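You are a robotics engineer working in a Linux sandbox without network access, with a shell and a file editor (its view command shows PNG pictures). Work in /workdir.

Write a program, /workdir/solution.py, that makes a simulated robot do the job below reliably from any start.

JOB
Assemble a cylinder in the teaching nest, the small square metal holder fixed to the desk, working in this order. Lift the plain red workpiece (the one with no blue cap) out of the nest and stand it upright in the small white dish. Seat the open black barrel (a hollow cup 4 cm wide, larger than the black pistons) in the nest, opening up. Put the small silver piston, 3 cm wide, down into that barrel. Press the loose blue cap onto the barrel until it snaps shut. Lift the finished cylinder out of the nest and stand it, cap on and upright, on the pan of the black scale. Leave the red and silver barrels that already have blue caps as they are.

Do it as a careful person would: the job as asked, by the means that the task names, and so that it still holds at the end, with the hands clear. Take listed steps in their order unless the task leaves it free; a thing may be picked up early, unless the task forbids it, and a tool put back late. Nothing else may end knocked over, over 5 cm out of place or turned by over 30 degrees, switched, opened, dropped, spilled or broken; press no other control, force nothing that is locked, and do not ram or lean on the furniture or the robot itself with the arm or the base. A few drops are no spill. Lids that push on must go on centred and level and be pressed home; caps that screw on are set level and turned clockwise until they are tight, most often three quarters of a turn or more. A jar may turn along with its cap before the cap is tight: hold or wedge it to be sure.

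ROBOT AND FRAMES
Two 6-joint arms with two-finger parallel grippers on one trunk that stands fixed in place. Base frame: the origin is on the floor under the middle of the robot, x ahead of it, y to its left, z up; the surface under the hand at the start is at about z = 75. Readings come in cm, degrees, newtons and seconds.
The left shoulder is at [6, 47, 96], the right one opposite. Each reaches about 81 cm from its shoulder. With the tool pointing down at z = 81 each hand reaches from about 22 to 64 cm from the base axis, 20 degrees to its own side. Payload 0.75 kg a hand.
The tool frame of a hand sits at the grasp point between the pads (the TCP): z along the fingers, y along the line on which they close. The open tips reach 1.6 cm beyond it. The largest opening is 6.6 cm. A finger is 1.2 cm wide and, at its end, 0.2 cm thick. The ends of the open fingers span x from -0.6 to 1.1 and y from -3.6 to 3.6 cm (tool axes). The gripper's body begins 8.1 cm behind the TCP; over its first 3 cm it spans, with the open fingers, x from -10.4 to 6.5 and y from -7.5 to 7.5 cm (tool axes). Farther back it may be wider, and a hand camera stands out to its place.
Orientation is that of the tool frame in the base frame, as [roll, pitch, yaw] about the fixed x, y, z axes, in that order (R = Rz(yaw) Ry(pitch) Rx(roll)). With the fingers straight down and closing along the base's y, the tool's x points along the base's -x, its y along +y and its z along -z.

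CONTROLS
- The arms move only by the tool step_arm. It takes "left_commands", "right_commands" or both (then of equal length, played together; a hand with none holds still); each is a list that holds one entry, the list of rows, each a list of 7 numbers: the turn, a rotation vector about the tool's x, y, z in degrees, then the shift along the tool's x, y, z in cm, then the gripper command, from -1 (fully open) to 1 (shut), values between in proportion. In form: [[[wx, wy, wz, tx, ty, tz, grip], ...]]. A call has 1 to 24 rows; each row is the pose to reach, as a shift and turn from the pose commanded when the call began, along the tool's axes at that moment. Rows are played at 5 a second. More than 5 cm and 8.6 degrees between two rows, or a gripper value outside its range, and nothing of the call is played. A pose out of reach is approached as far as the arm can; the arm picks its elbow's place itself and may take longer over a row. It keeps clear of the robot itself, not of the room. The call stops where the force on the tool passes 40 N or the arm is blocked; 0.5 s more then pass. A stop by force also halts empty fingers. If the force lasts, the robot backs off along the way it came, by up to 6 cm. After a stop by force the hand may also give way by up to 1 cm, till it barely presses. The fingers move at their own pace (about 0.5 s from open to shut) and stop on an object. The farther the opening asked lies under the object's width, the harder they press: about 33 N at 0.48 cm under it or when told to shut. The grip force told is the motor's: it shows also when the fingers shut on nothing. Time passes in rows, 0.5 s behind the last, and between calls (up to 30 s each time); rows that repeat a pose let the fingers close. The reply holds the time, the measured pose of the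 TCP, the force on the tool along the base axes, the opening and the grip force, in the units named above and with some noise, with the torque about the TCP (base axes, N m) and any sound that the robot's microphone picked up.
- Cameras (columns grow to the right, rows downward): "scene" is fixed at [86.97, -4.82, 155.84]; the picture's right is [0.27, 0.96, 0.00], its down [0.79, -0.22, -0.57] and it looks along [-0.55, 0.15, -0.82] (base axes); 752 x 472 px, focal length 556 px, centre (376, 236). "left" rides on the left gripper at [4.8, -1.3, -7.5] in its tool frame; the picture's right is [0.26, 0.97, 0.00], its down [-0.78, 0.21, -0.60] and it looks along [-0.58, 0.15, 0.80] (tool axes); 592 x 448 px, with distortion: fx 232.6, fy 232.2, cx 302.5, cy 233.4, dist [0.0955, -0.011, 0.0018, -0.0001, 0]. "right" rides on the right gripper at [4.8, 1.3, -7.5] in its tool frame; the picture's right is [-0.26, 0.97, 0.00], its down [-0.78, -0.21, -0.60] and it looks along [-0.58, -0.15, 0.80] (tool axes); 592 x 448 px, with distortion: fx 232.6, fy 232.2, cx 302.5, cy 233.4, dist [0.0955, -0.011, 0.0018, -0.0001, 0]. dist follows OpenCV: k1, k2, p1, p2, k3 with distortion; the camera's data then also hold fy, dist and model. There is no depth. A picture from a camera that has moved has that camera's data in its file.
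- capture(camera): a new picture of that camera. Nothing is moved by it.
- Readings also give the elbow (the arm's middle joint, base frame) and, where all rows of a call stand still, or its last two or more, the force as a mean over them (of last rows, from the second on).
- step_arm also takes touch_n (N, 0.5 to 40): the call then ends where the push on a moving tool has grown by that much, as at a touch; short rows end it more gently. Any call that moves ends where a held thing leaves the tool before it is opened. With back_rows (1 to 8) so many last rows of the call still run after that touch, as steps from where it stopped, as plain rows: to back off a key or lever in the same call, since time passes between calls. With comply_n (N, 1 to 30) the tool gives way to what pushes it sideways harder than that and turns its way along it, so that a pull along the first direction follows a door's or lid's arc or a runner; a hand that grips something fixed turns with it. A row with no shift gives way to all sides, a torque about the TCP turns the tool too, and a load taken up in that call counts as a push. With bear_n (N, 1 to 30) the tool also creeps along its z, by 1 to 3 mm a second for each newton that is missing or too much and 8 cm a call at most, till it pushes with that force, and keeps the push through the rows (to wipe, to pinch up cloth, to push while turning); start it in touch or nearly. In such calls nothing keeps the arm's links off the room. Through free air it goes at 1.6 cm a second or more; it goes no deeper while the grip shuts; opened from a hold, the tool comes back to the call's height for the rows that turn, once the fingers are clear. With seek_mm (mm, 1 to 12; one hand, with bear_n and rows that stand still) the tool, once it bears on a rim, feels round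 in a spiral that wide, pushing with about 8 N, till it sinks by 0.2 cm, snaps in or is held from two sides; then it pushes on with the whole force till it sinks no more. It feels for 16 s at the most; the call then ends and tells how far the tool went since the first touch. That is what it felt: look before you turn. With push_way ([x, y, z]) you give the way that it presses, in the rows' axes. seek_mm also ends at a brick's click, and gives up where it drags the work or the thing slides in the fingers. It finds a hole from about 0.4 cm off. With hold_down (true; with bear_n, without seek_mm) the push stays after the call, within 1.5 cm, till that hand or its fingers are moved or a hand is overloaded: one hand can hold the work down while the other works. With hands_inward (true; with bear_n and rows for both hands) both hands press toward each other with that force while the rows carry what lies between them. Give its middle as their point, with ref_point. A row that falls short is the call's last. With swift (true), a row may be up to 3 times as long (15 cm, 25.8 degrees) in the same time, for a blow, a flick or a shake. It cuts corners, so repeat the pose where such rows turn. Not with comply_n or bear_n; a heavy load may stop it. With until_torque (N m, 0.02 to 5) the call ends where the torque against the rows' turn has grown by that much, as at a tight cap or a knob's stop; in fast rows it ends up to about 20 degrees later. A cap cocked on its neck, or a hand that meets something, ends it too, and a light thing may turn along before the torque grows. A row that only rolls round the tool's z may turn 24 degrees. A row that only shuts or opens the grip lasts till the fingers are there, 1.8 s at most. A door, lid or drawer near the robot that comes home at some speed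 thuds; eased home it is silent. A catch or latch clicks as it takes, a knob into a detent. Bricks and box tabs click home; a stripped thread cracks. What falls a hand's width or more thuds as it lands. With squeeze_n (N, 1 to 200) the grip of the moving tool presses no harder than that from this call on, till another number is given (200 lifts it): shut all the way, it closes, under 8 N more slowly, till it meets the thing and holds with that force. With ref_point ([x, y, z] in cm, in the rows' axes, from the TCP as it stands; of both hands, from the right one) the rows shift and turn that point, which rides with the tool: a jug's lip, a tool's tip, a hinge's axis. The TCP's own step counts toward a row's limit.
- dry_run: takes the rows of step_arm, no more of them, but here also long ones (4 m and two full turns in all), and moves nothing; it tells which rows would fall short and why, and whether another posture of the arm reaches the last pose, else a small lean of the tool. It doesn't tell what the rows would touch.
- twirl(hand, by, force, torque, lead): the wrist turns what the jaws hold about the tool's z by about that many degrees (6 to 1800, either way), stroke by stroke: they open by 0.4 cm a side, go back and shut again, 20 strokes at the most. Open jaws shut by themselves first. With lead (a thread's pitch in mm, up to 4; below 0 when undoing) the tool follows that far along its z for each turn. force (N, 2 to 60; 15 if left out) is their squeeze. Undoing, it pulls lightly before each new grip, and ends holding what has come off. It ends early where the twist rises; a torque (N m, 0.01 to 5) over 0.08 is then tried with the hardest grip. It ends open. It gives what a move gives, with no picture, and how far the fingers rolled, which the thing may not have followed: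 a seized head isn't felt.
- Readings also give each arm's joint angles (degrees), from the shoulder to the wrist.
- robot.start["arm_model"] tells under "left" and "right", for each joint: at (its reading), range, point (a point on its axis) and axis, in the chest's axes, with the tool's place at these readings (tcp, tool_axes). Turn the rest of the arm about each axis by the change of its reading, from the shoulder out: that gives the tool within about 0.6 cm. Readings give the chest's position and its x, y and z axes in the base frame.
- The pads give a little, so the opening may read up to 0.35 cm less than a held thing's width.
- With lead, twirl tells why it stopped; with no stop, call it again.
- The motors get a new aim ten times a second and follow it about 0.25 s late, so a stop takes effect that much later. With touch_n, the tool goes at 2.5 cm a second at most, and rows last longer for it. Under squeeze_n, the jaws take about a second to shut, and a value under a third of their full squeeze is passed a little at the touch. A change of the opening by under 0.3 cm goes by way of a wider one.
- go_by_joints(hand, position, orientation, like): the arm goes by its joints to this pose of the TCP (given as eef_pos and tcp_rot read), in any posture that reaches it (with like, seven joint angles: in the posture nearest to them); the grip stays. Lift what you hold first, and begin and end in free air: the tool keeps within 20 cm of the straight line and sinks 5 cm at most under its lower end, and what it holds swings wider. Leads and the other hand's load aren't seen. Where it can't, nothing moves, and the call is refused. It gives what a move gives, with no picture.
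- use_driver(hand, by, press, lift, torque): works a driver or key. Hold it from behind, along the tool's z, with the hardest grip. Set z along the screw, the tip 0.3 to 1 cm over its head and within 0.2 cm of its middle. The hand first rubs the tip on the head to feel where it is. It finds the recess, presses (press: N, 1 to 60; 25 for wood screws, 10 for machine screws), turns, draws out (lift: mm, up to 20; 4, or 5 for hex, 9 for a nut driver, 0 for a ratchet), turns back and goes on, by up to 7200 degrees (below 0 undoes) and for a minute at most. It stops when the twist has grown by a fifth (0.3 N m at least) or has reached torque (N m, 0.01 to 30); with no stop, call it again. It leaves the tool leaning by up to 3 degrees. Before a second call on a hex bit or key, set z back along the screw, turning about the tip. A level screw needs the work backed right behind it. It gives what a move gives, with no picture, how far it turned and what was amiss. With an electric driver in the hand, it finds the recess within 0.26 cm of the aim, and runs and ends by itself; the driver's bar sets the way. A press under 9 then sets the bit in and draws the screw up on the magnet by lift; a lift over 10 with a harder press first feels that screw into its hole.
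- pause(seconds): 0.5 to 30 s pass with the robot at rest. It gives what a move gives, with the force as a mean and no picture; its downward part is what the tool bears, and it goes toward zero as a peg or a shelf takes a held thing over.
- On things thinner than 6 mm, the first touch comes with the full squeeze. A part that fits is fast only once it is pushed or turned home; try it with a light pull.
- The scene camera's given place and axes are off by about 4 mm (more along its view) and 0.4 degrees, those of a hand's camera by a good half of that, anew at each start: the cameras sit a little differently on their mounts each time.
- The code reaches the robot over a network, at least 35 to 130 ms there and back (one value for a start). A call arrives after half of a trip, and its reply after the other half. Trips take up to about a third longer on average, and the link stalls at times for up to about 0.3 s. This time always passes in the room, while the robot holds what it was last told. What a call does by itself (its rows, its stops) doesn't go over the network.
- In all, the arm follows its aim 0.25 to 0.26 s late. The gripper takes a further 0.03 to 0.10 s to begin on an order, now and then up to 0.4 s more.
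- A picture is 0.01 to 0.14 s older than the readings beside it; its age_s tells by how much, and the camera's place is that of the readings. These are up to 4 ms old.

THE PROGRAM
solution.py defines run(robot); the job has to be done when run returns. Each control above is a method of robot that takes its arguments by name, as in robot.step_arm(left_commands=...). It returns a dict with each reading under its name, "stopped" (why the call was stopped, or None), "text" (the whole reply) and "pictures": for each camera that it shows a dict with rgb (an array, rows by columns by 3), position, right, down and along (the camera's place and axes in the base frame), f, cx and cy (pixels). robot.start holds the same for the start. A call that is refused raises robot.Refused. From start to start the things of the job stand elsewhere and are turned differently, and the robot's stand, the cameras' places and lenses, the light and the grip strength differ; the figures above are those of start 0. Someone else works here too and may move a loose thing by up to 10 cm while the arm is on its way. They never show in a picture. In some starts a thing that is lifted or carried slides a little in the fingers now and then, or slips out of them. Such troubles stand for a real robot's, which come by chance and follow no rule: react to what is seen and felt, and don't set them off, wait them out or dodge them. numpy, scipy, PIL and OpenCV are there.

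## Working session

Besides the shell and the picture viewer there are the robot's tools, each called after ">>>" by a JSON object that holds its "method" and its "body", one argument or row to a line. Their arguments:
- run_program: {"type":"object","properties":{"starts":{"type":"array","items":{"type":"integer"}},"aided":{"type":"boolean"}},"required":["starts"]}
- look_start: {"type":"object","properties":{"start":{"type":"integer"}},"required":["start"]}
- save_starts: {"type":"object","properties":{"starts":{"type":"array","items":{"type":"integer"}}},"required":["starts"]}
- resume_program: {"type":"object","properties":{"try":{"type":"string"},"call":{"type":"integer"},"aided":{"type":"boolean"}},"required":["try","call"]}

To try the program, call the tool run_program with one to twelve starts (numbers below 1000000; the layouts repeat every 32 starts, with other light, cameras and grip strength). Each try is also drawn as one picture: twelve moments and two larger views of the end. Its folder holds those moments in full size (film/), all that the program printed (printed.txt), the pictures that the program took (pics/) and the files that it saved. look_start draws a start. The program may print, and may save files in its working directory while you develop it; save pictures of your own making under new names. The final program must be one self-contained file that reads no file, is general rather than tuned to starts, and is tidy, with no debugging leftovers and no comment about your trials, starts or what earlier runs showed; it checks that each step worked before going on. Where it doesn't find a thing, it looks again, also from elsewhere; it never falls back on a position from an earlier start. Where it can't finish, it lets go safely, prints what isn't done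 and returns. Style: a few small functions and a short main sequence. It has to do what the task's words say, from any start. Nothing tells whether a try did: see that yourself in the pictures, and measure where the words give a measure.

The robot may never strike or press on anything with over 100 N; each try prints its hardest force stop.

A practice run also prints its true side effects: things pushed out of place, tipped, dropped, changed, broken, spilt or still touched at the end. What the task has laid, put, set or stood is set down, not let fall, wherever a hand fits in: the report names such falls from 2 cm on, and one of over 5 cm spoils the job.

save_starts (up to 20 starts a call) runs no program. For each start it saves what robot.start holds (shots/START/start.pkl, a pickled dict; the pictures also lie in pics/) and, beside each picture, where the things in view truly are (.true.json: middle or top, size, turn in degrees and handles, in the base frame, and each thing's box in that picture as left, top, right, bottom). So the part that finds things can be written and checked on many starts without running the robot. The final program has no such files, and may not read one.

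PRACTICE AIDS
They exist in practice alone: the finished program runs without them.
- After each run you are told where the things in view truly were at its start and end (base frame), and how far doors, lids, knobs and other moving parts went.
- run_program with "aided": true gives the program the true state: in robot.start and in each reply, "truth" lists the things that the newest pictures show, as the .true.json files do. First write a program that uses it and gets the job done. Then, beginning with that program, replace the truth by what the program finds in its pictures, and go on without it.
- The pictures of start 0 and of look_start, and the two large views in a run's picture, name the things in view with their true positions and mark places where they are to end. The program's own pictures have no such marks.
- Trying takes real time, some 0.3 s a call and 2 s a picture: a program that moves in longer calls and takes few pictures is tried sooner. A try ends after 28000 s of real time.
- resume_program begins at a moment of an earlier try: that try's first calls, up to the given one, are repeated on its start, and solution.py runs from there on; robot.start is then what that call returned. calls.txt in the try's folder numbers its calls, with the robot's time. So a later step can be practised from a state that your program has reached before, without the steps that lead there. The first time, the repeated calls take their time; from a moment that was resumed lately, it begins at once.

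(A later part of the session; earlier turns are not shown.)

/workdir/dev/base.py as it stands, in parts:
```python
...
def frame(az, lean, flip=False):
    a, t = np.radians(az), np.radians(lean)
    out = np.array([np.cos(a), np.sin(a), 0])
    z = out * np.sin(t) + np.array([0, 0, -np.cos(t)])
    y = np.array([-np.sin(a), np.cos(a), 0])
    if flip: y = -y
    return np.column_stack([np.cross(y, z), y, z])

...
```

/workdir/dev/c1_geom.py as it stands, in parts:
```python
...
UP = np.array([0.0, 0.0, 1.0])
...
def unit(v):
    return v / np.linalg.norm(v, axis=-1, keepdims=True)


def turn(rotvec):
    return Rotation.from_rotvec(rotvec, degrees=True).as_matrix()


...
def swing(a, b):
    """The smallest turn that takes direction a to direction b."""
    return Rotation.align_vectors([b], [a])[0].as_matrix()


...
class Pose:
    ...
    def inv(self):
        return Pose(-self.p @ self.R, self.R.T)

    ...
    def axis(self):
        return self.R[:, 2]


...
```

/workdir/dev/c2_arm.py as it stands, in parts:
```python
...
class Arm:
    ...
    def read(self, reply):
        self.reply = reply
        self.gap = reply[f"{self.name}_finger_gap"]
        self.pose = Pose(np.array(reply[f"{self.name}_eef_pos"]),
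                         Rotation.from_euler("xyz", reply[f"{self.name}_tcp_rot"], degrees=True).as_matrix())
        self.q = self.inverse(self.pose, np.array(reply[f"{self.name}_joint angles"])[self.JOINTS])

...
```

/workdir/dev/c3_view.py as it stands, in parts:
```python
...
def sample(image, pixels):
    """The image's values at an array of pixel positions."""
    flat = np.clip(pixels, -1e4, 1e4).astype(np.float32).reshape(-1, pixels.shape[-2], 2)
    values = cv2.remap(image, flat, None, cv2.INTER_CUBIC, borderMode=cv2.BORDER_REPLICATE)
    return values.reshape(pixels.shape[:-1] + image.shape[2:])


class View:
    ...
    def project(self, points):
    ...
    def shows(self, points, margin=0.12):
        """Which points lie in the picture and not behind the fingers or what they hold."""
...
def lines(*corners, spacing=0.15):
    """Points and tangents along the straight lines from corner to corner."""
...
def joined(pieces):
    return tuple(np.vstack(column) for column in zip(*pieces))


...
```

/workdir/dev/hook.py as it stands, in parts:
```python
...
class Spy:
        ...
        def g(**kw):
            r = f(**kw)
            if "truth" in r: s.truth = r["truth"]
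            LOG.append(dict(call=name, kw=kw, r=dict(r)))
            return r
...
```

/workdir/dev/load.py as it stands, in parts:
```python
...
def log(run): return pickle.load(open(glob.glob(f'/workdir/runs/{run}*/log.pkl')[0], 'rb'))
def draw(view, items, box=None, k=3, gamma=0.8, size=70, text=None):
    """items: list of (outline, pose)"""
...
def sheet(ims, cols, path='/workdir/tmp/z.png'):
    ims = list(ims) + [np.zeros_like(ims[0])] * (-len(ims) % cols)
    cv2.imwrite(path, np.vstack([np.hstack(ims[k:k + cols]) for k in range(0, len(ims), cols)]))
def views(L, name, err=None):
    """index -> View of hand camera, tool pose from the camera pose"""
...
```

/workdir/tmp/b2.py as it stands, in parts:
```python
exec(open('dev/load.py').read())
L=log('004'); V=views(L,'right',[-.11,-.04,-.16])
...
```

View /workdir/tmp/z.png

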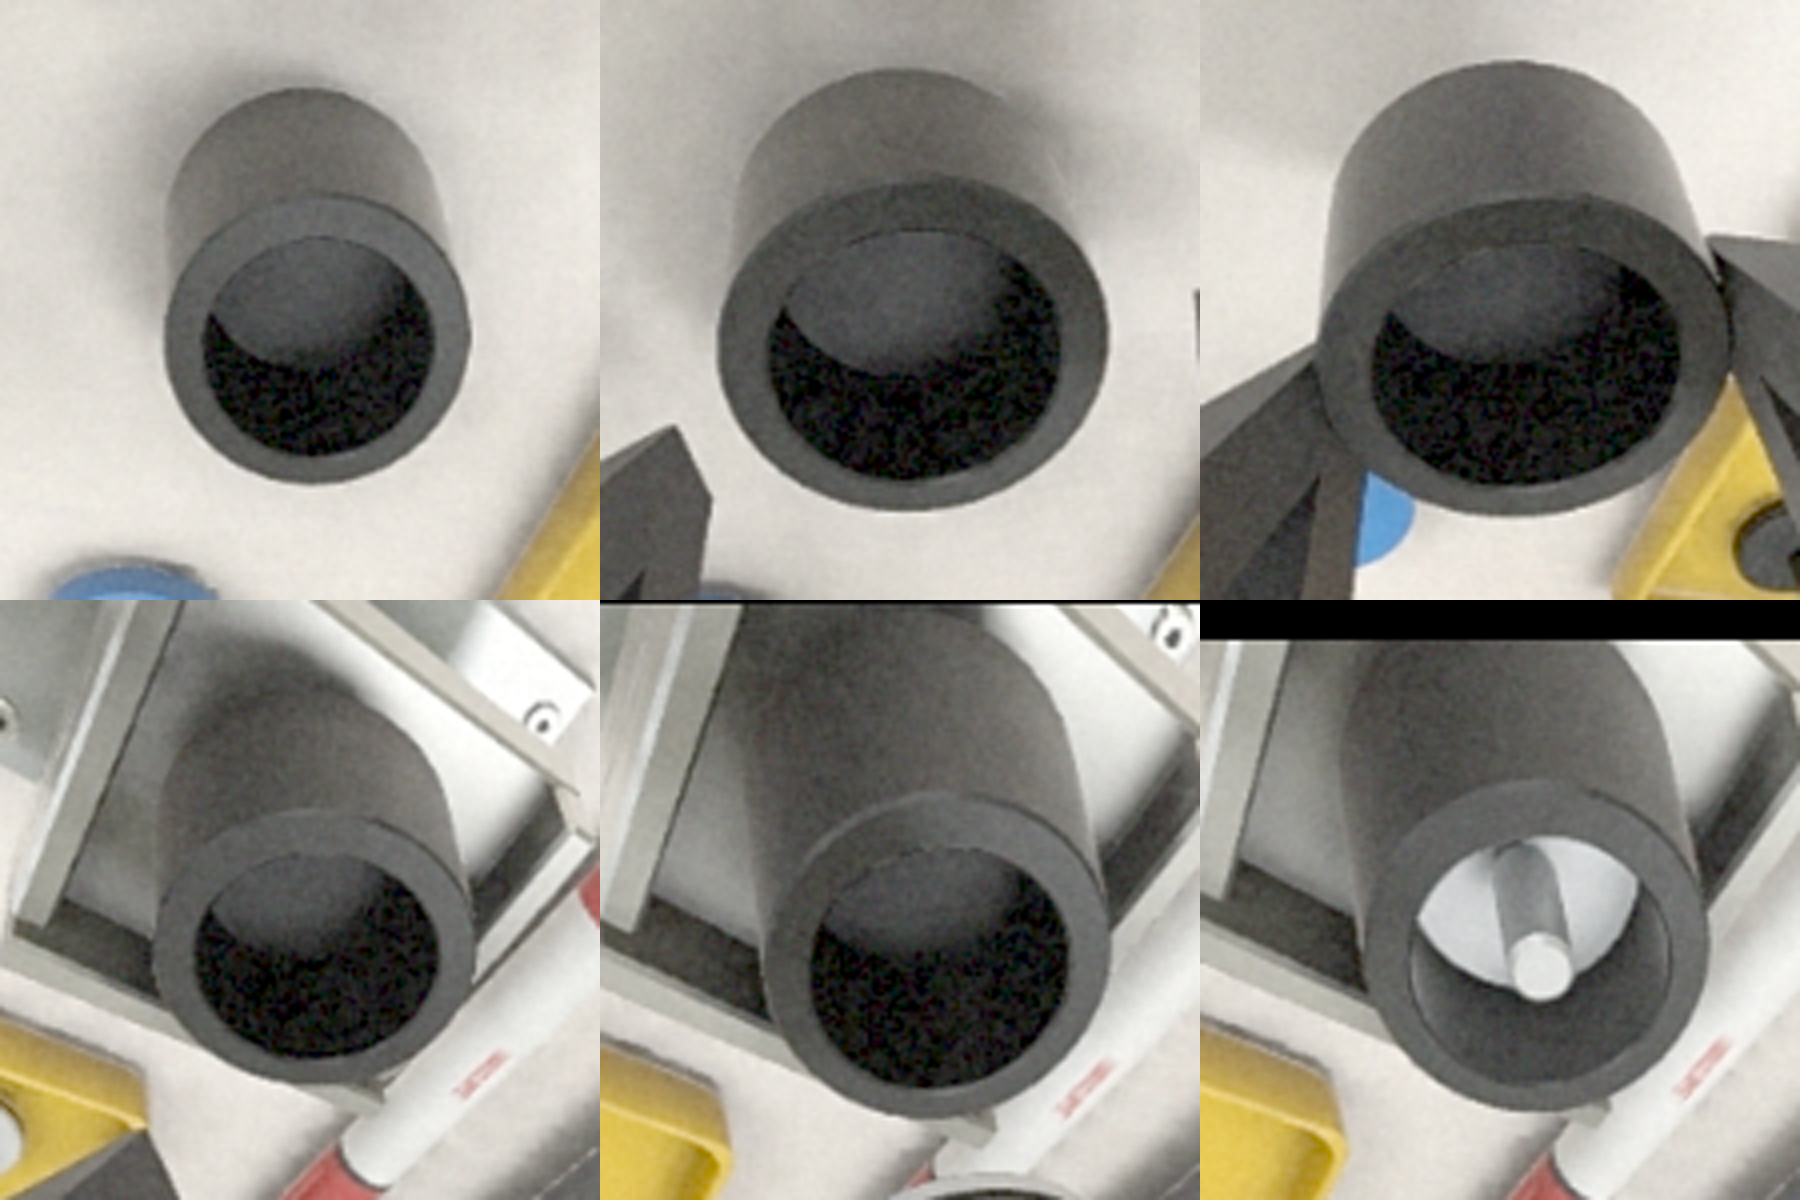

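```bash
cd /workdir; cat > tmp/b3.py <<'E'
exec(open('dev/load.py').read())
# unwrap: for a given pose, draw the picture's profile along the side of the cylinder (z vs angle) and the top (r vs angle)
from scipy.optimize import least_squares
def edges(view, points, tangents, pol, reach):
    pixels = view.project(points)
    along = unit(view.project(points + 0.01 * tangents) - pixels + 1e-9)
    normals = along[:, ::-1] * [1, -1]
    offsets = np.arange(-reach - 1.25, reach + 1.3, 0.25)
    line = pixels[:, None] + offsets[:, None] * normals[:, None]
    profile = sum(sample(view.rgb, line + side * along[:, None]) for side in (-1, 0, 1)) / 3
    d = profile[:, 6:] - profile[:, :-6]
    step = np.where(pol[:,None]==0, np.linalg.norm(d, axis=2), np.maximum(0, pol[:,None]*d.sum(2)/1.73))
    offsets, rows = offsets[3:-3], np.arange(len(step))
    peak = (step[:, 2:-2] >= step[:, 1:-3]) & (step[:, 2:-2] >= step[:, 3:-1])
    best = np.argmax(peak * step[:, 2:-2] * (1 - 0.6 * (offsets[2:-2] / reach) ** 2), 1) + 2
    left, top, right = (step[rows, best + k] for k in (-2, 0, 2))
    shift = offsets[best] + np.clip((right - left) / np.maximum(4 * (2 * top - left - right), 1e-6), -0.25, 0.25)
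    return pixels + shift[:, None] * normals, normals, peak.any(1) * np.clip((top / view.grain - 1.5) / 4, 0, 1)
def circle(eye,r,z,first,last):
    far=np.arctan2(-eye[1],-eye[0]); arc=np.radians(np.arange(first+2,last,3)); a=far+np.r_[arc,-arc]
    return np.c_[r*np.cos(a),r*np.sin(a),z+0*a],np.c_[-np.sin(a),np.cos(a),0*a]
def side(eye,r,lo,hi):
    far=np.arctan2(-eye[1],-eye[0]); d=np.hypot(eye[0],eye[1])
    return joined([lines([r*np.cos(far+s*np.arccos(-r/d)),r*np.sin(far+s*np.arccos(-r/d)),lo],[r*np.cos(far+s*np.arccos(-r/d)),r*np.sin(far+s*np.arccos(-r/d)),hi],spacing=0.08) for s in (-1,1)])
def bundle(groups, model, P, free, reaches=(2.5,1.5,1.0,1.0), prior=0.3):
    """groups: list of (list of (view, frame Pose), pose): the part stands at frame@pose"""
    P=dict(P); poses=[g[1] for g in groups]
    def unpack(x):
        Q=dict(P); 
        for k,v in zip(free,x): Q[k]=P[k]+v
        x=x[len(free):].reshape(-1,6)
        return Q,[Pose(p.p+d[:3],turn(d[3:])@p.R) for p,d in zip(poses,x)]
    for reach in reaches:
        obs=[]
        for gi,(vs,_) in enumerate(groups):
            for v,fr in vs:
                pose=fr@poses[gi]; eye=pose.inv@v.pose.p
                pts,tan,pol,tag=model(P,eye); sh=v.shows(pose@pts,0.15)
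                f,n,t=edges(v,pose@pts,tan@pose.R.T,pol,reach)
                obs.append((gi,v,fr,eye,f,n,t*sh,tag))
        def res(x):
            Q,ps=unpack(x); out=[x[:len(free)]/prior]
            for gi,v,fr,eye,f,n,t,tag in obs:
                out.append(((v.project((fr@ps[gi])@model(Q,eye)[0])-f)*n).sum(1)*np.sqrt(t))
            return np.concatenate(out)
        s=least_squares(res,np.zeros(len(free)+6*len(poses)),loss='cauchy',f_scale=0.3*reach)
        P,poses=unpack(s.x)
    print({k:round(float(P[k]),3) for k in P})
    for p in poses: print('  pose',p.p.round(2),np.degrees(p.axis[:2]).round(1))
    for gi,v,fr,eye,f,n,t,tag in obs:
        m=((v.project((fr@poses[gi])@model(P,eye)[0])-f)*n).sum(1)
        print('   ',gi,' '.join(f"{k}:{np.average(m[tag==k],weights=t[tag==k]+1e-9):+.2f}/{t[tag==k].mean():.1f}" for k in dict.fromkeys(tag)))
    return P,poses
def pack(items):
    return (np.vstack([i[1][0] for i in items]),np.vstack([i[1][1] for i in items]),np.concatenate([np.full(len(i[1][0]),i[2]) for i in items]),np.concatenate([[i[0]]*len(i[1][0]) for i in items]))
E
cat > tmp/b4.py <<'E'
exec(open('tmp/b3.py').read())
L=log('005'); V=views(L,'right',[-.11,-.04,-.16])
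def model(P,eye):
    return pack([('top',circle(eye,P['rt'],P['zt'],15,75),0),('topn',circle(eye,P['rt'],P['zt'],110,180),0),
      ('oup',circle(eye,P['ro'],P['zo1'],110,180),S),('olo',circle(eye,P['ro'],P['zo0'],110,180),-S),
      ('bot',circle(eye,P['rt'],P['zb'],110,180),0),('tip',circle(eye,P['rp'],2.0,0,180),0),('rod',side(eye,P['rr'],0.8,1.9),0)])
S=int(sys.argv[1])
P=dict(rt=1.47,zt=0.6,ro=1.47,zo1=0.39,zo0=0.21,zb=0.03,rp=0.34,rr=0.38)
I=Pose(np.zeros(3))
p0=Pose(np.array([59.68,-3.25,75.33]))
held=V[18].tool.inv@(Pose(p0.p+V[18].tool.p-V[16].tool.p+[0,.12,0]))
groups=[([(V[i],I) for i in (3,5,7,14)],p0),([(V[i],V[i].tool) for i in (18,20,24,26,29,34)],held)]
P,poses=bundle(groups,model,P,['zt','zo1','zo0','rp','rr','zb'],reaches=(4,2.5,1.5,1,1))
ims=[]
for gi,i in [(0,3),(0,7),(0,14),(1,18),(1,26),(1,34)]:
    pose=poses[gi] if gi==0 else V[i].tool@poses[gi]
    ims.append(draw(V[i],[(lambda e:model(P,e)[:2],pose)],k=6,size=50))
sheet(ims,3)
E
python3 tmp/b4.py -1; python3 tmp/b4.py 1
```

```text
{'rt': 1.47, 'zt': 0.437, 'ro': 1.47, 'zo1': 0.306, 'zo0': 0.123, 'zb': 0.124, 'rp': 0.382, 'rr': 0.397}
  pose [59.63 -3.29 75.44] [-2.9 -2.5]
  pose [1.23 0.01 2.41] [-33.8   0.3]
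    0 top:-0.33/1.0 topn:-0.14/1.0 oup:+0.50/1.0 olo:+0.24/0.8 bot:-0.10/1.0 tip:-0.12/0.9 rod:+0.16/1.0
    0 top:+0.09/1.0 topn:-0.25/1.0 oup:+0.12/1.0 olo:-0.12/0.9 bot:-0.21/1.0 tip:-0.09/1.0 rod:-0.06/1.0
    0 top:+0.34/1.0 topn:+0.09/1.0 oup:+0.31/1.0 olo:+0.18/0.9 bot:+0.04/1.0 tip:+0.01/1.0 rod:+0.08/1.0
    0 top:+0.73/0.6 topn:-0.03/1.0 oup:+0.15/1.0 olo:+0.11/1.0 bot:+0.10/1.0 tip:+0.06/0.9 rod:+0.09/1.0
    1 top:-0.02/0.2 topn:+0.07/1.0 oup:+0.01/1.0 olo:-0.07/0.6 bot:-0.09/1.0 tip:-0.12/0.0 rod:+0.20/0.0
    1 top:-0.19/0.2 topn:-0.04/1.0 oup:+0.03/1.0 olo:-0.06/0.4 bot:+0.03/0.9 tip:+0.10/0.0 rod:+0.15/0.0
    1 top:+0.01/0.2 topn:+0.08/1.0 oup:+0.01/1.0 olo:+0.10/0.6 bot:-0.04/0.9 tip:+0.04/0.0 rod:-0.24/0.0
    1 top:+0.04/0.2 topn:+0.09/1.0 oup:+0.02/1.0 olo:-0.01/0.9 bot:+0.03/1.0 tip:+0.02/0.0 rod:-0.20/0.0
    1 top:+0.00/0.2 topn:+0.01/1.0 oup:-0.02/1.0 olo:-0.02/1.0 bot:-0.00/1.0 tip:-0.07/0.0 rod:-0.09/0.0
    1 top:-0.14/0.2 topn:+0.02/1.0 oup:+0.00/1.0 olo:-0.02/1.0 bot:-0.00/1.0 tip:+0.09/0.0 rod:-0.20/0.0
{'rt': 1.47, 'zt': 0.438, 'ro': 1.47, 'zo1': 0.437, 'zo0': 0.306, 'zb': 0.124, 'rp': 0.382, 'rr': 0.398}
  pose [59.64 -3.29 75.44] [-3.  -2.5]
  pose [1.22 0.01 2.42] [-33.7   0.3]
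    0 top:-0.36/1.0 topn:-0.09/1.0 oup:-0.09/1.0 olo:+0.56/1.0 bot:-0.05/1.0 tip:-0.13/0.9 rod:+0.18/1.0
    0 top:+0.05/1.0 topn:-0.21/1.0 oup:-0.22/1.0 olo:+0.16/1.0 bot:-0.17/1.0 tip:-0.08/1.0 rod:-0.04/1.0
    0 top:+0.32/1.0 topn:+0.12/1.0 oup:+0.10/1.0 olo:+0.34/1.0 bot:+0.07/1.0 tip:+0.02/1.0 rod:+0.10/1.0
    0 top:+0.70/0.6 topn:-0.02/1.0 oup:-0.04/1.0 olo:+0.17/1.0 bot:+0.08/1.0 tip:+0.05/0.9 rod:+0.10/1.0
    1 top:+0.01/0.2 topn:+0.02/1.0 oup:-0.09/1.0 olo:+0.01/1.0 bot:-0.07/1.0 tip:-0.15/0.0 rod:+0.19/0.0
    1 top:-0.16/0.2 topn:-0.04/1.0 oup:-0.06/1.0 olo:+0.03/1.0 bot:+0.00/0.9 tip:-0.14/0.0 rod:+0.13/0.0
    1 top:+0.04/0.2 topn:+0.08/1.0 oup:-0.09/1.0 olo:+0.01/1.0 bot:-0.05/0.9 tip:-0.10/0.0 rod:-0.26/0.0
    1 top:+0.08/0.2 topn:+0.08/1.0 oup:-0.09/1.0 olo:+0.02/1.0 bot:+0.03/1.0 tip:-0.06/0.0 rod:-0.19/0.0
    1 top:+0.04/0.2 topn:+0.01/1.0 oup:-0.05/1.0 olo:-0.02/1.0 bot:-0.00/1.0 tip:-0.34/0.0 rod:-0.11/0.0
    1 top:-0.11/0.2 topn:+0.01/1.0 oup:-0.01/1.0 olo:+0.00/1.0 bot:-0.01/1.0 tip:-0.02/0.0 rod:-0.14/0.0
```

View /workdir/tmp/z.png

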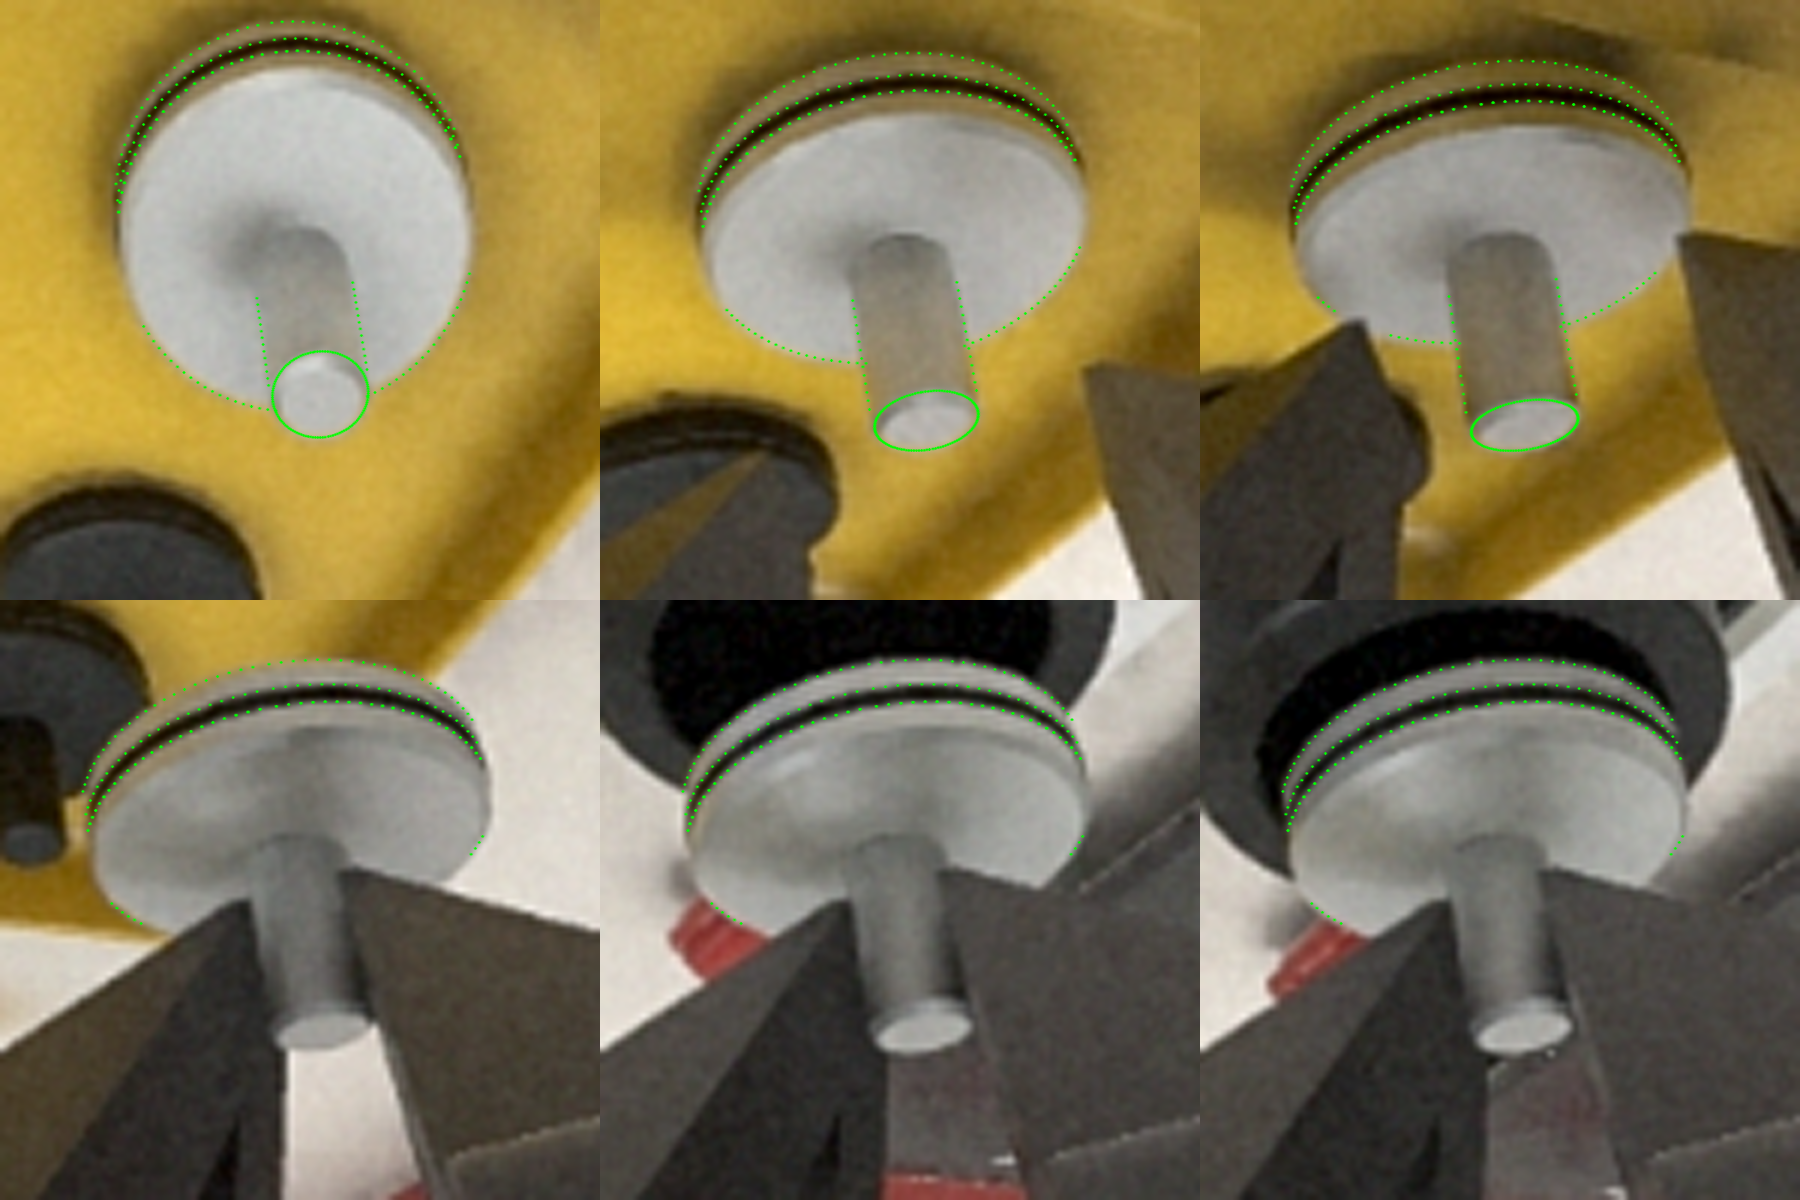

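```bash
cd /workdir; cat > tmp/b4.py <<'E'
exec(open('tmp/b3.py').read())
L=log('005'); V=views(L,'right',[-.11,-.04,-.16])
def model(P,eye):
    return pack([('top',circle(eye,P['rt'],P['zt'],18,70),0),('topn',circle(eye,P['r'],P['zn'],120,180),0),
      ('oup',circle(eye,P['ro'],P['zo1'],100,180),-1),('olo',circle(eye,P['ro'],P['zo0'],100,180),1),
      ('bot',circle(eye,P['r'],P['zb'],110,180),0),('tip',circle(eye,P['rp'],2.0,0,70),0),('tipn',circle(eye,P['rpn'],2.0,100,180),0),('rod',side(eye,P['rr'],0.8,1.9),0)])
I=Pose(np.zeros(3))
for r in (1.45,1.47,1.49):
    P=dict(r=r,rt=r-0.05,zt=0.6,zn=0.55,ro=r,zo1=0.365,zo0=0.235,zb=0.05,rp=0.36,rpn=0.35,rr=0.4)
    p0=Pose(np.array([59.64,-3.29,75.51]),swing(UP,[-.03,-.03,1]))
    held=Pose(np.array([1.19,0.01,2.36]),swing(UP,[-.588,0,-.81]))
    groups=[([(V[i],I) for i in (3,5,7,14)],p0),([(V[i],V[i].tool) for i in (18,20,24,26,29,34)],held)]
    P,poses=bundle(groups,model,P,['rt','zt','zn','ro','zo1','zo0','rp','rpn','rr','zb'],reaches=(2,1.5,1,1),prior=0.1)
ims=[]
for gi,i in [(0,3),(0,7),(0,14),(1,18),(1,26),(1,34)]:
    pose=poses[gi] if gi==0 else V[i].tool@poses[gi]
    ims.append(draw(V[i],[(lambda e:model(P,e)[:2],pose)],k=5,size=50))
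sheet(ims,3)
E
python3 tmp/b4.py
```

```text
{'r': 1.45, 'rt': 1.389, 'zt': 0.584, 'zn': 0.503, 'ro': 1.461, 'zo1': 0.219, 'zo0': 0.345, 'zb': 0.033, 'rp': 0.317, 'rpn': 0.335, 'rr': 0.399}
  pose [59.6  -3.32 75.46] [-0.  -0.5]
  pose [1.23 0.01 2.48] [-36.3  -0.4]
    0 top:-0.04/1.0 topn:+0.29/0.9 oup:+0.40/1.0 olo:-0.26/1.0 bot:-0.18/1.0 tip:-0.08/1.0 tipn:+0.02/0.9 rod:+0.16/1.0
    0 top:+0.08/1.0 topn:-0.14/0.9 oup:+0.09/1.0 olo:-0.34/1.0 bot:-0.30/1.0 tip:+0.28/1.0 tipn:-0.08/0.9 rod:-0.07/1.0
    0 top:-0.08/1.0 topn:+0.11/0.9 oup:+0.28/1.0 olo:-0.02/1.0 bot:+0.02/1.0 tip:-0.06/1.0 tipn:+0.08/1.0 rod:+0.05/1.0
    0 top:+0.09/0.6 topn:-0.05/1.0 oup:+0.14/1.0 olo:-0.13/1.0 bot:+0.04/1.0 tip:+0.04/1.0 tipn:-0.06/0.6 rod:+0.08/1.0
    1 top:+0.09/0.1 topn:+0.00/0.8 oup:+0.05/1.0 olo:-0.09/0.9 bot:-0.03/1.0 tip:-0.48/0.0 tipn:+0.49/0.0 rod:+0.13/0.0
    1 top:-0.07/0.1 topn:+0.01/0.9 oup:+0.10/1.0 olo:-0.05/1.0 bot:+0.02/0.9 tip:-0.33/0.0 tipn:+0.46/0.0 rod:+0.02/0.0
    1 top:+0.27/0.1 topn:+0.01/0.9 oup:+0.06/1.0 olo:-0.11/1.0 bot:-0.01/1.0 tip:-0.34/0.0 tipn:+0.44/0.0 rod:+0.03/0.0
    1 top:-1.30/0.1 topn:+0.04/0.8 oup:+0.06/1.0 olo:-0.11/1.0 bot:+0.04/1.0 tip:-0.35/0.0 tipn:+0.44/0.0 rod:-0.09/0.0
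    1 top:-1.11/0.0 topn:+0.01/1.0 oup:+0.02/0.9 olo:-0.05/1.0 bot:+0.04/1.0 tip:-0.30/0.0 tipn:+0.44/0.0 rod:+0.10/0.0
    1 top:-1.22/0.0 topn:+0.06/0.7 oup:+0.01/0.9 olo:+0.02/1.0 bot:+0.04/1.0 tip:-0.37/0.0 tipn:+0.50/0.0 rod:-0.01/0.0
{'r': 1.47, 'rt': 1.388, 'zt': 0.564, 'zn': 0.521, 'ro': 1.484, 'zo1': 0.237, 'zo0': 0.365, 'zb': 0.047, 'rp': 0.314, 'rpn': 0.333, 'rr': 0.399}
  pose [59.62 -3.3  75.46] [-0.5 -0.8]
  pose [1.22 0.01 2.41] [-35.2  -0.1]
    0 top:-0.10/1.0 topn:+0.28/0.9 oup:+0.29/1.0 olo:-0.37/1.0 bot:-0.10/1.0 tip:-0.08/1.0 tipn:+0.03/0.9 rod:+0.17/1.0
    0 top:+0.07/1.0 topn:-0.12/0.9 oup:-0.02/1.0 olo:-0.43/1.0 bot:-0.31/1.0 tip:+0.28/1.0 tipn:-0.07/0.9 rod:-0.07/1.0
    0 top:-0.04/1.0 topn:+0.11/0.9 oup:+0.21/1.0 olo:-0.11/1.0 bot:+0.01/1.0 tip:-0.08/1.0 tipn:+0.07/1.0 rod:+0.05/1.0
    0 top:+0.12/0.6 topn:-0.04/1.0 oup:+0.08/1.0 olo:-0.21/1.0 bot:+0.01/1.0 tip:+0.02/1.0 tipn:-0.10/0.7 rod:+0.08/1.0
    1 top:-0.19/0.0 topn:+0.09/0.8 oup:+0.00/1.0 olo:+0.00/0.8 bot:-0.04/1.0 tip:-0.94/0.0 tipn:+0.88/0.0 rod:+0.27/0.0
    1 top:-0.34/0.0 topn:+0.00/0.8 oup:+0.09/1.0 olo:-0.08/0.9 bot:+0.09/0.9 tip:-0.96/0.0 tipn:+0.81/0.0 rod:+0.02/0.0
    1 top:-0.02/0.0 topn:+0.07/0.9 oup:+0.01/1.0 olo:+0.06/0.8 bot:-0.03/0.9 tip:-0.96/0.0 tipn:+0.79/0.0 rod:+0.18/0.0
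    1 top:+0.14/0.0 topn:+0.08/0.8 oup:+0.02/1.0 olo:-0.01/0.8 bot:+0.04/1.0 tip:-0.98/0.0 tipn:+0.80/0.0 rod:+0.03/0.0
    1 top:+0.24/0.0 topn:+0.04/1.0 oup:-0.01/0.9 olo:-0.04/0.9 bot:+0.04/1.0 tip:-0.92/0.0 tipn:+0.79/0.0 rod:+0.05/0.0
    1 top:+0.23/0.0 topn:+0.05/0.7 oup:+0.07/0.9 olo:-0.06/1.0 bot:+0.04/1.0 tip:-0.99/0.0 tipn:+0.84/0.0 rod:+0.27/0.0
{'r': 1.49, 'rt': 1.153, 'zt': 0.883, 'zn': 0.541, 'ro': 1.511, 'zo1': 0.262, 'zo0': 0.083, 'zb': 0.063, 'rp': 0.309, 'rpn': 0.329, 'rr': 0.399}
  pose [59.65 -3.28 75.46] [-1.4 -1.4]
  pose [1.22 0.01 2.38] [-34.7   0.1]
    0 top:-0.10/0.7 topn:+0.26/0.9 oup:+0.19/1.0 olo:-0.06/0.7 bot:-0.07/1.0 tip:-0.06/1.0 tipn:+0.06/0.9 rod:+0.18/1.0
    0 top:-0.21/0.3 topn:-0.10/0.9 oup:-0.09/1.0 olo:-0.41/0.7 bot:-0.26/1.0 tip:+0.29/1.0 tipn:-0.07/0.9 rod:-0.07/1.0
    0 top:+0.54/0.1 topn:+0.06/0.9 oup:+0.14/1.0 olo:+0.02/0.8 bot:+0.05/1.0 tip:-0.10/1.0 tipn:+0.05/1.0 rod:+0.05/1.0
    0 top:+0.08/0.2 topn:-0.10/0.9 oup:+0.01/1.0 olo:-0.05/0.8 bot:+0.00/1.0 tip:-0.03/1.0 tipn:-0.12/0.7 rod:+0.09/1.0
    1 top:+0.15/0.0 topn:+0.21/0.9 oup:-0.03/0.9 olo:+0.45/0.6 bot:+0.02/0.9 tip:-0.22/0.0 tipn:+0.92/0.0 rod:+0.43/0.0
    1 top:+0.32/0.0 topn:+0.10/0.8 oup:+0.10/1.0 olo:+0.24/0.5 bot:+0.12/0.8 tip:-0.94/0.0 tipn:+0.85/0.0 rod:+0.07/0.0
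    1 top:+0.21/0.0 topn:+0.21/0.9 oup:-0.04/1.0 olo:+0.45/0.6 bot:+0.01/0.9 tip:-0.86/0.0 tipn:+0.84/0.0 rod:+0.12/0.0
    1 top:+0.45/0.0 topn:+0.26/0.8 oup:-0.03/1.0 olo:+0.14/0.8 bot:+0.06/1.0 tip:-0.96/0.0 tipn:+0.83/0.0 rod:+0.00/0.0
    1 top:+0.24/0.0 topn:+0.18/1.0 oup:-0.02/0.9 olo:-0.01/0.8 bot:+0.01/1.0 tip:-0.93/0.0 tipn:+0.82/0.0 rod:+0.16/0.0
    1 top:+0.33/0.0 topn:+0.35/0.8 oup:+0.11/0.9 olo:-0.02/0.9 bot:+0.01/1.0 tip:-1.01/0.0 tipn:+0.87/0.0 rod:-0.04/0.0
```

View /workdir/tmp/z.png

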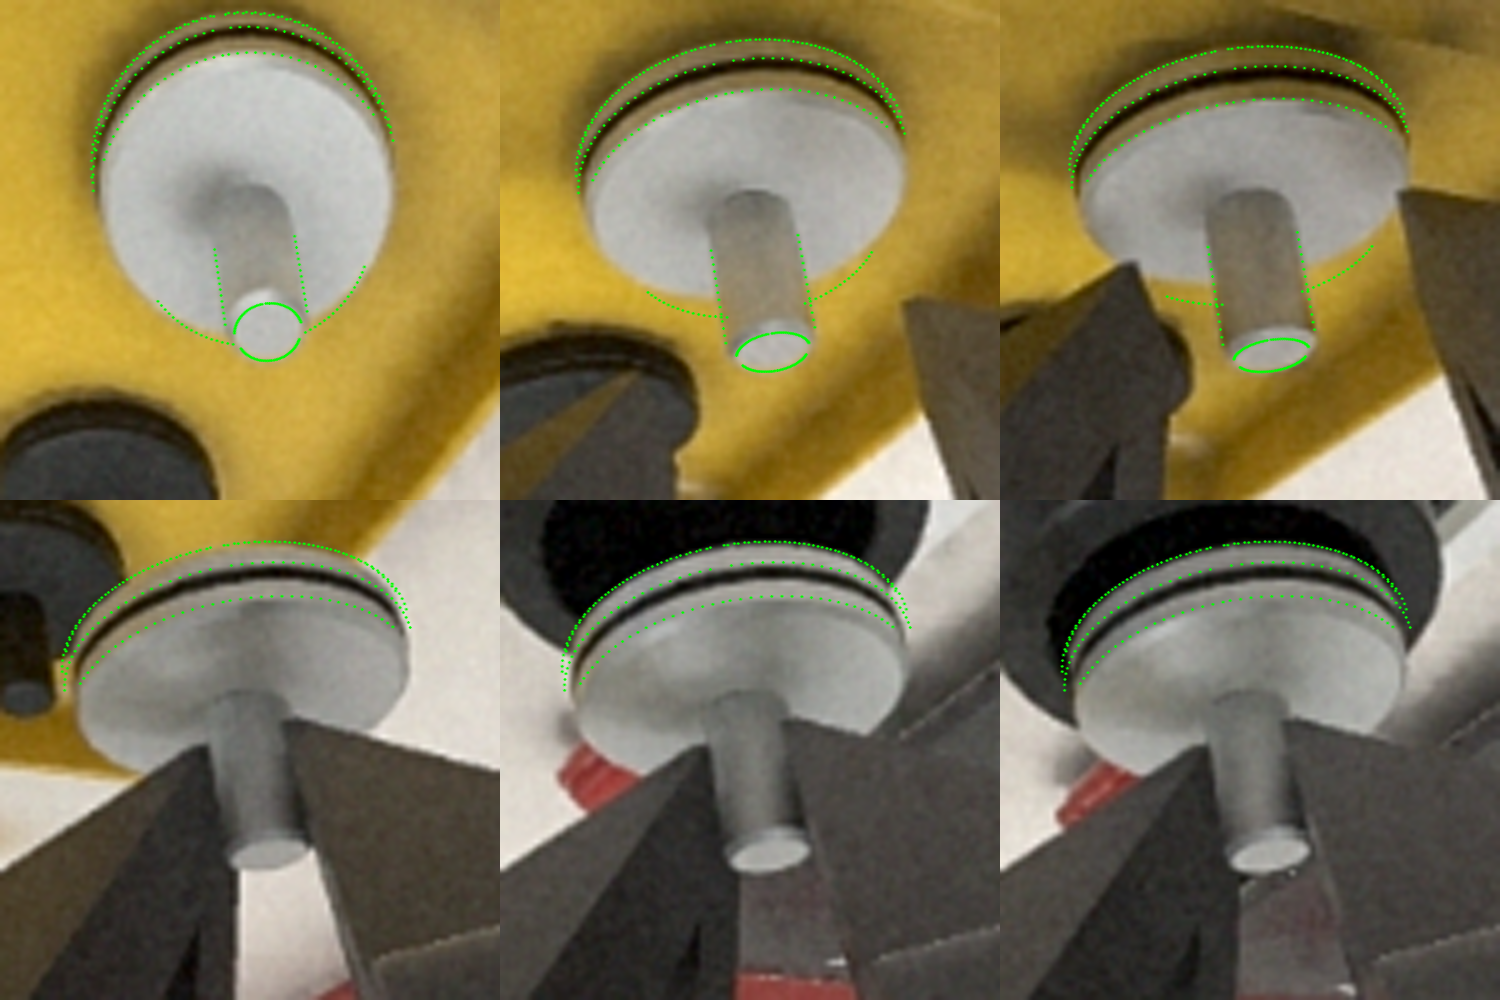

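```bash
cd /workdir; sed -i "s/P\['zo1'\],100,180),-1)/P['zo1'],100,180),1)/; s/P\['zo0'\],100,180),1)/P['zo0'],100,180),-1)/; s/for r in (1.45,1.47,1.49)/for r in (1.475,)/; s/\['rt','zt'/['r','rt','zt'/; s/\[-.03,-.03,1\]/[-.01,-.014,1]/; s/59.64,-3.29,75.51/59.62,-3.3,75.46/; s/1.19,0.01,2.36/1.22,0.01,2.41/; s/-.588,0,-.81/-.58,0,-.815/" tmp/b4.py; python3 tmp/b4.py
cat > tmp/b5.py <<'E'
exec(open('tmp/b3.py').read())
L=log('004'); V=views(L,'right',[-.11,-.04,-.16])
L=log('005'); W=views(L,'right',[-.11,-.04,-.16])
def model(P,eye):
    return pack([('far',circle(eye,P['r'],P['zt'],0,80),0),('near',circle(eye,P['rn'],P['zt'],115,180),0),
      ('in',circle(eye,P['ri'],2.5,0,90),S),('inn',circle(eye,P['rin'],2.5,90,180),0),
      ('bot',circle(eye,P['r'],P['zb'],115,180),0),('side',side(eye,P['rs'],0.3,2.3),0)])
I=Pose(np.zeros(3))
for S in (1,-1):
    P=dict(r=2.0,rn=2.0,rs=2.0,zt=2.48,zb=0.02,ri=1.5,rin=1.5)
    groups=[([(V[i],I) for i in (36,38,40,43)],Pose(np.array([56.72,-17.5,75.0]))),([(V[58],I)],Pose(np.array([48.3,-1.15,78.75]))),([(W[20],I)],Pose(np.array([48.2,-1.14,78.74])))]
    groups=[(g,measure_pose) for g,measure_pose in groups]
    P,poses=bundle(groups,model,P,['rn','rs','zt','zb','ri','rin'],reaches=(5,3,2,1.5,1,1),prior=0.03)
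    if S==1: keep=(P,poses)
ims=[]
for (gi,v) in [(0,V[36]),(0,V[40]),(0,V[43]),(1,V[58]),(2,W[20])]:
    ims.append(draw(v,[(lambda e:model(P,e)[:2],poses[gi])],k=3,size=80,gamma=0.55))
sheet(ims,3)
E
python3 tmp/b5.py
```

```text
{'r': 1.479, 'rt': 1.389, 'zt': 0.552, 'zn': 0.53, 'ro': 1.494, 'zo1': 0.374, 'zo0': 0.246, 'zb': 0.053, 'rp': 0.312, 'rpn': 0.333, 'rr': 0.399}
  pose [59.63 -3.3  75.46] [-0.8 -1. ]
  pose [1.21 0.01 2.4 ] [-34.8  -0. ]
    0 top:-0.12/1.0 topn:+0.28/0.9 oup:-0.38/0.9 olo:+0.24/1.0 bot:-0.09/1.0 tip:-0.08/1.0 tipn:+0.03/0.9 rod:+0.17/1.0
    0 top:+0.06/1.0 topn:-0.12/0.9 oup:-0.43/0.9 olo:-0.05/1.0 bot:-0.33/1.0 tip:+0.28/1.0 tipn:-0.08/0.9 rod:-0.07/1.0
    0 top:-0.02/1.0 topn:+0.10/0.9 oup:-0.13/1.0 olo:+0.18/1.0 bot:+0.03/1.0 tip:-0.08/1.0 tipn:+0.06/1.0 rod:+0.05/1.0
    0 top:+0.13/0.6 topn:-0.05/0.9 oup:-0.19/0.9 olo:+0.05/1.0 bot:+0.00/1.0 tip:+0.02/1.0 tipn:-0.10/0.6 rod:+0.08/1.0
    1 top:-0.17/0.0 topn:+0.12/0.8 oup:+0.10/0.8 olo:-0.01/1.0 bot:-0.05/1.0 tip:-0.52/0.0 tipn:+0.91/0.0 rod:+0.30/0.0
    1 top:-0.34/0.0 topn:-0.01/0.8 oup:-0.04/0.8 olo:+0.10/1.0 bot:+0.08/0.9 tip:-1.05/0.0 tipn:+0.84/0.0 rod:+0.00/0.0
    1 top:-0.01/0.0 topn:+0.10/0.9 oup:+0.11/0.8 olo:-0.01/1.0 bot:-0.03/0.9 tip:-1.05/0.0 tipn:+0.83/0.0 rod:-0.12/0.0
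    1 top:+0.12/0.0 topn:+0.11/0.8 oup:+0.02/0.8 olo:-0.00/1.0 bot:+0.04/1.0 tip:-1.07/0.0 tipn:+0.83/0.0 rod:+0.12/0.0
    1 top:+0.24/0.0 topn:+0.04/1.0 oup:+0.01/0.9 olo:-0.03/0.9 bot:+0.04/1.0 tip:-1.01/0.0 tipn:+0.82/0.0 rod:-0.02/0.0
    1 top:+0.23/0.0 topn:+0.03/0.7 oup:-0.01/0.9 olo:+0.08/0.9 bot:+0.03/1.0 tip:-1.08/0.0 tipn:+0.87/0.0 rod:+0.05/0.0
{'r': 2.0, 'rn': 2.013, 'rs': 1.975, 'zt': 2.534, 'zb': 0.144, 'ri': 1.894, 'rin': 1.523}
  pose [ 56.81 -17.54  74.9 ] [-0.3  0.6]
  pose [48.3  -1.26 78.63] [0.3 0.3]
  pose [48.2  -1.13 78.7 ] [ 0.5 -0.2]
    0 far:+0.05/1.0 near:+0.08/0.9 in:-0.22/0.5 inn:+0.04/1.0 bot:+0.02/1.0 side:-0.43/0.6
    0 far:-0.03/1.0 near:-0.17/1.0 in:-0.05/0.5 inn:+0.04/0.8 bot:+0.02/1.0 side:+0.16/0.9
    0 far:+0.08/1.0 near:-0.23/0.8 in:+0.15/0.5 inn:-0.02/0.7 bot:-0.03/0.9 side:+0.21/0.8
    0 far:-0.05/1.0 near:+0.08/0.7 in:+0.17/0.3 inn:+0.07/0.8 bot:+0.11/0.9 side:-0.20/1.0
    1 far:+0.08/0.9 near:+0.05/0.8 in:-0.09/0.3 inn:-0.10/0.9 bot:-0.08/0.6 side:-0.22/0.8
    2 far:+0.06/1.0 near:+0.07/0.8 in:-0.09/0.3 inn:-0.18/0.8 bot:+0.04/0.4 side:-0.10/1.0
{'r': 2.0, 'rn': 2.013, 'rs': 1.975, 'zt': 2.523, 'zb': 0.12, 'ri': 1.522, 'rin': 1.525}
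  pose [ 56.82 -17.53  74.89] [-0.4  0.6]
  pose [48.31 -1.25 78.64] [0.1 0.2]
  pose [48.21 -1.14 78.7 ] [ 0.4 -0.1]
    0 far:+0.01/1.0 near:+0.07/0.9 in:-0.07/1.0 inn:+0.06/1.0 bot:-0.01/1.0 side:-0.25/0.5
    0 far:-0.08/1.0 near:-0.13/1.0 in:+0.14/1.0 inn:-0.16/0.8 bot:+0.06/1.0 side:+0.16/0.9
    0 far:+0.08/1.0 near:-0.21/0.8 in:+0.15/0.9 inn:-0.01/0.7 bot:-0.04/0.9 side:+0.21/0.8
    0 far:-0.00/1.0 near:+0.05/0.7 in:-0.05/0.9 inn:+0.06/0.8 bot:+0.08/0.9 side:-0.18/0.9
    1 far:+0.05/0.9 near:+0.03/0.8 in:+0.09/1.0 inn:-0.07/0.9 bot:+0.02/0.7 side:-0.26/0.8
    2 far:+0.07/1.0 near:+0.05/0.8 in:-0.01/1.0 inn:-0.16/0.8 bot:+0.04/0.4 side:-0.13/0.9
```

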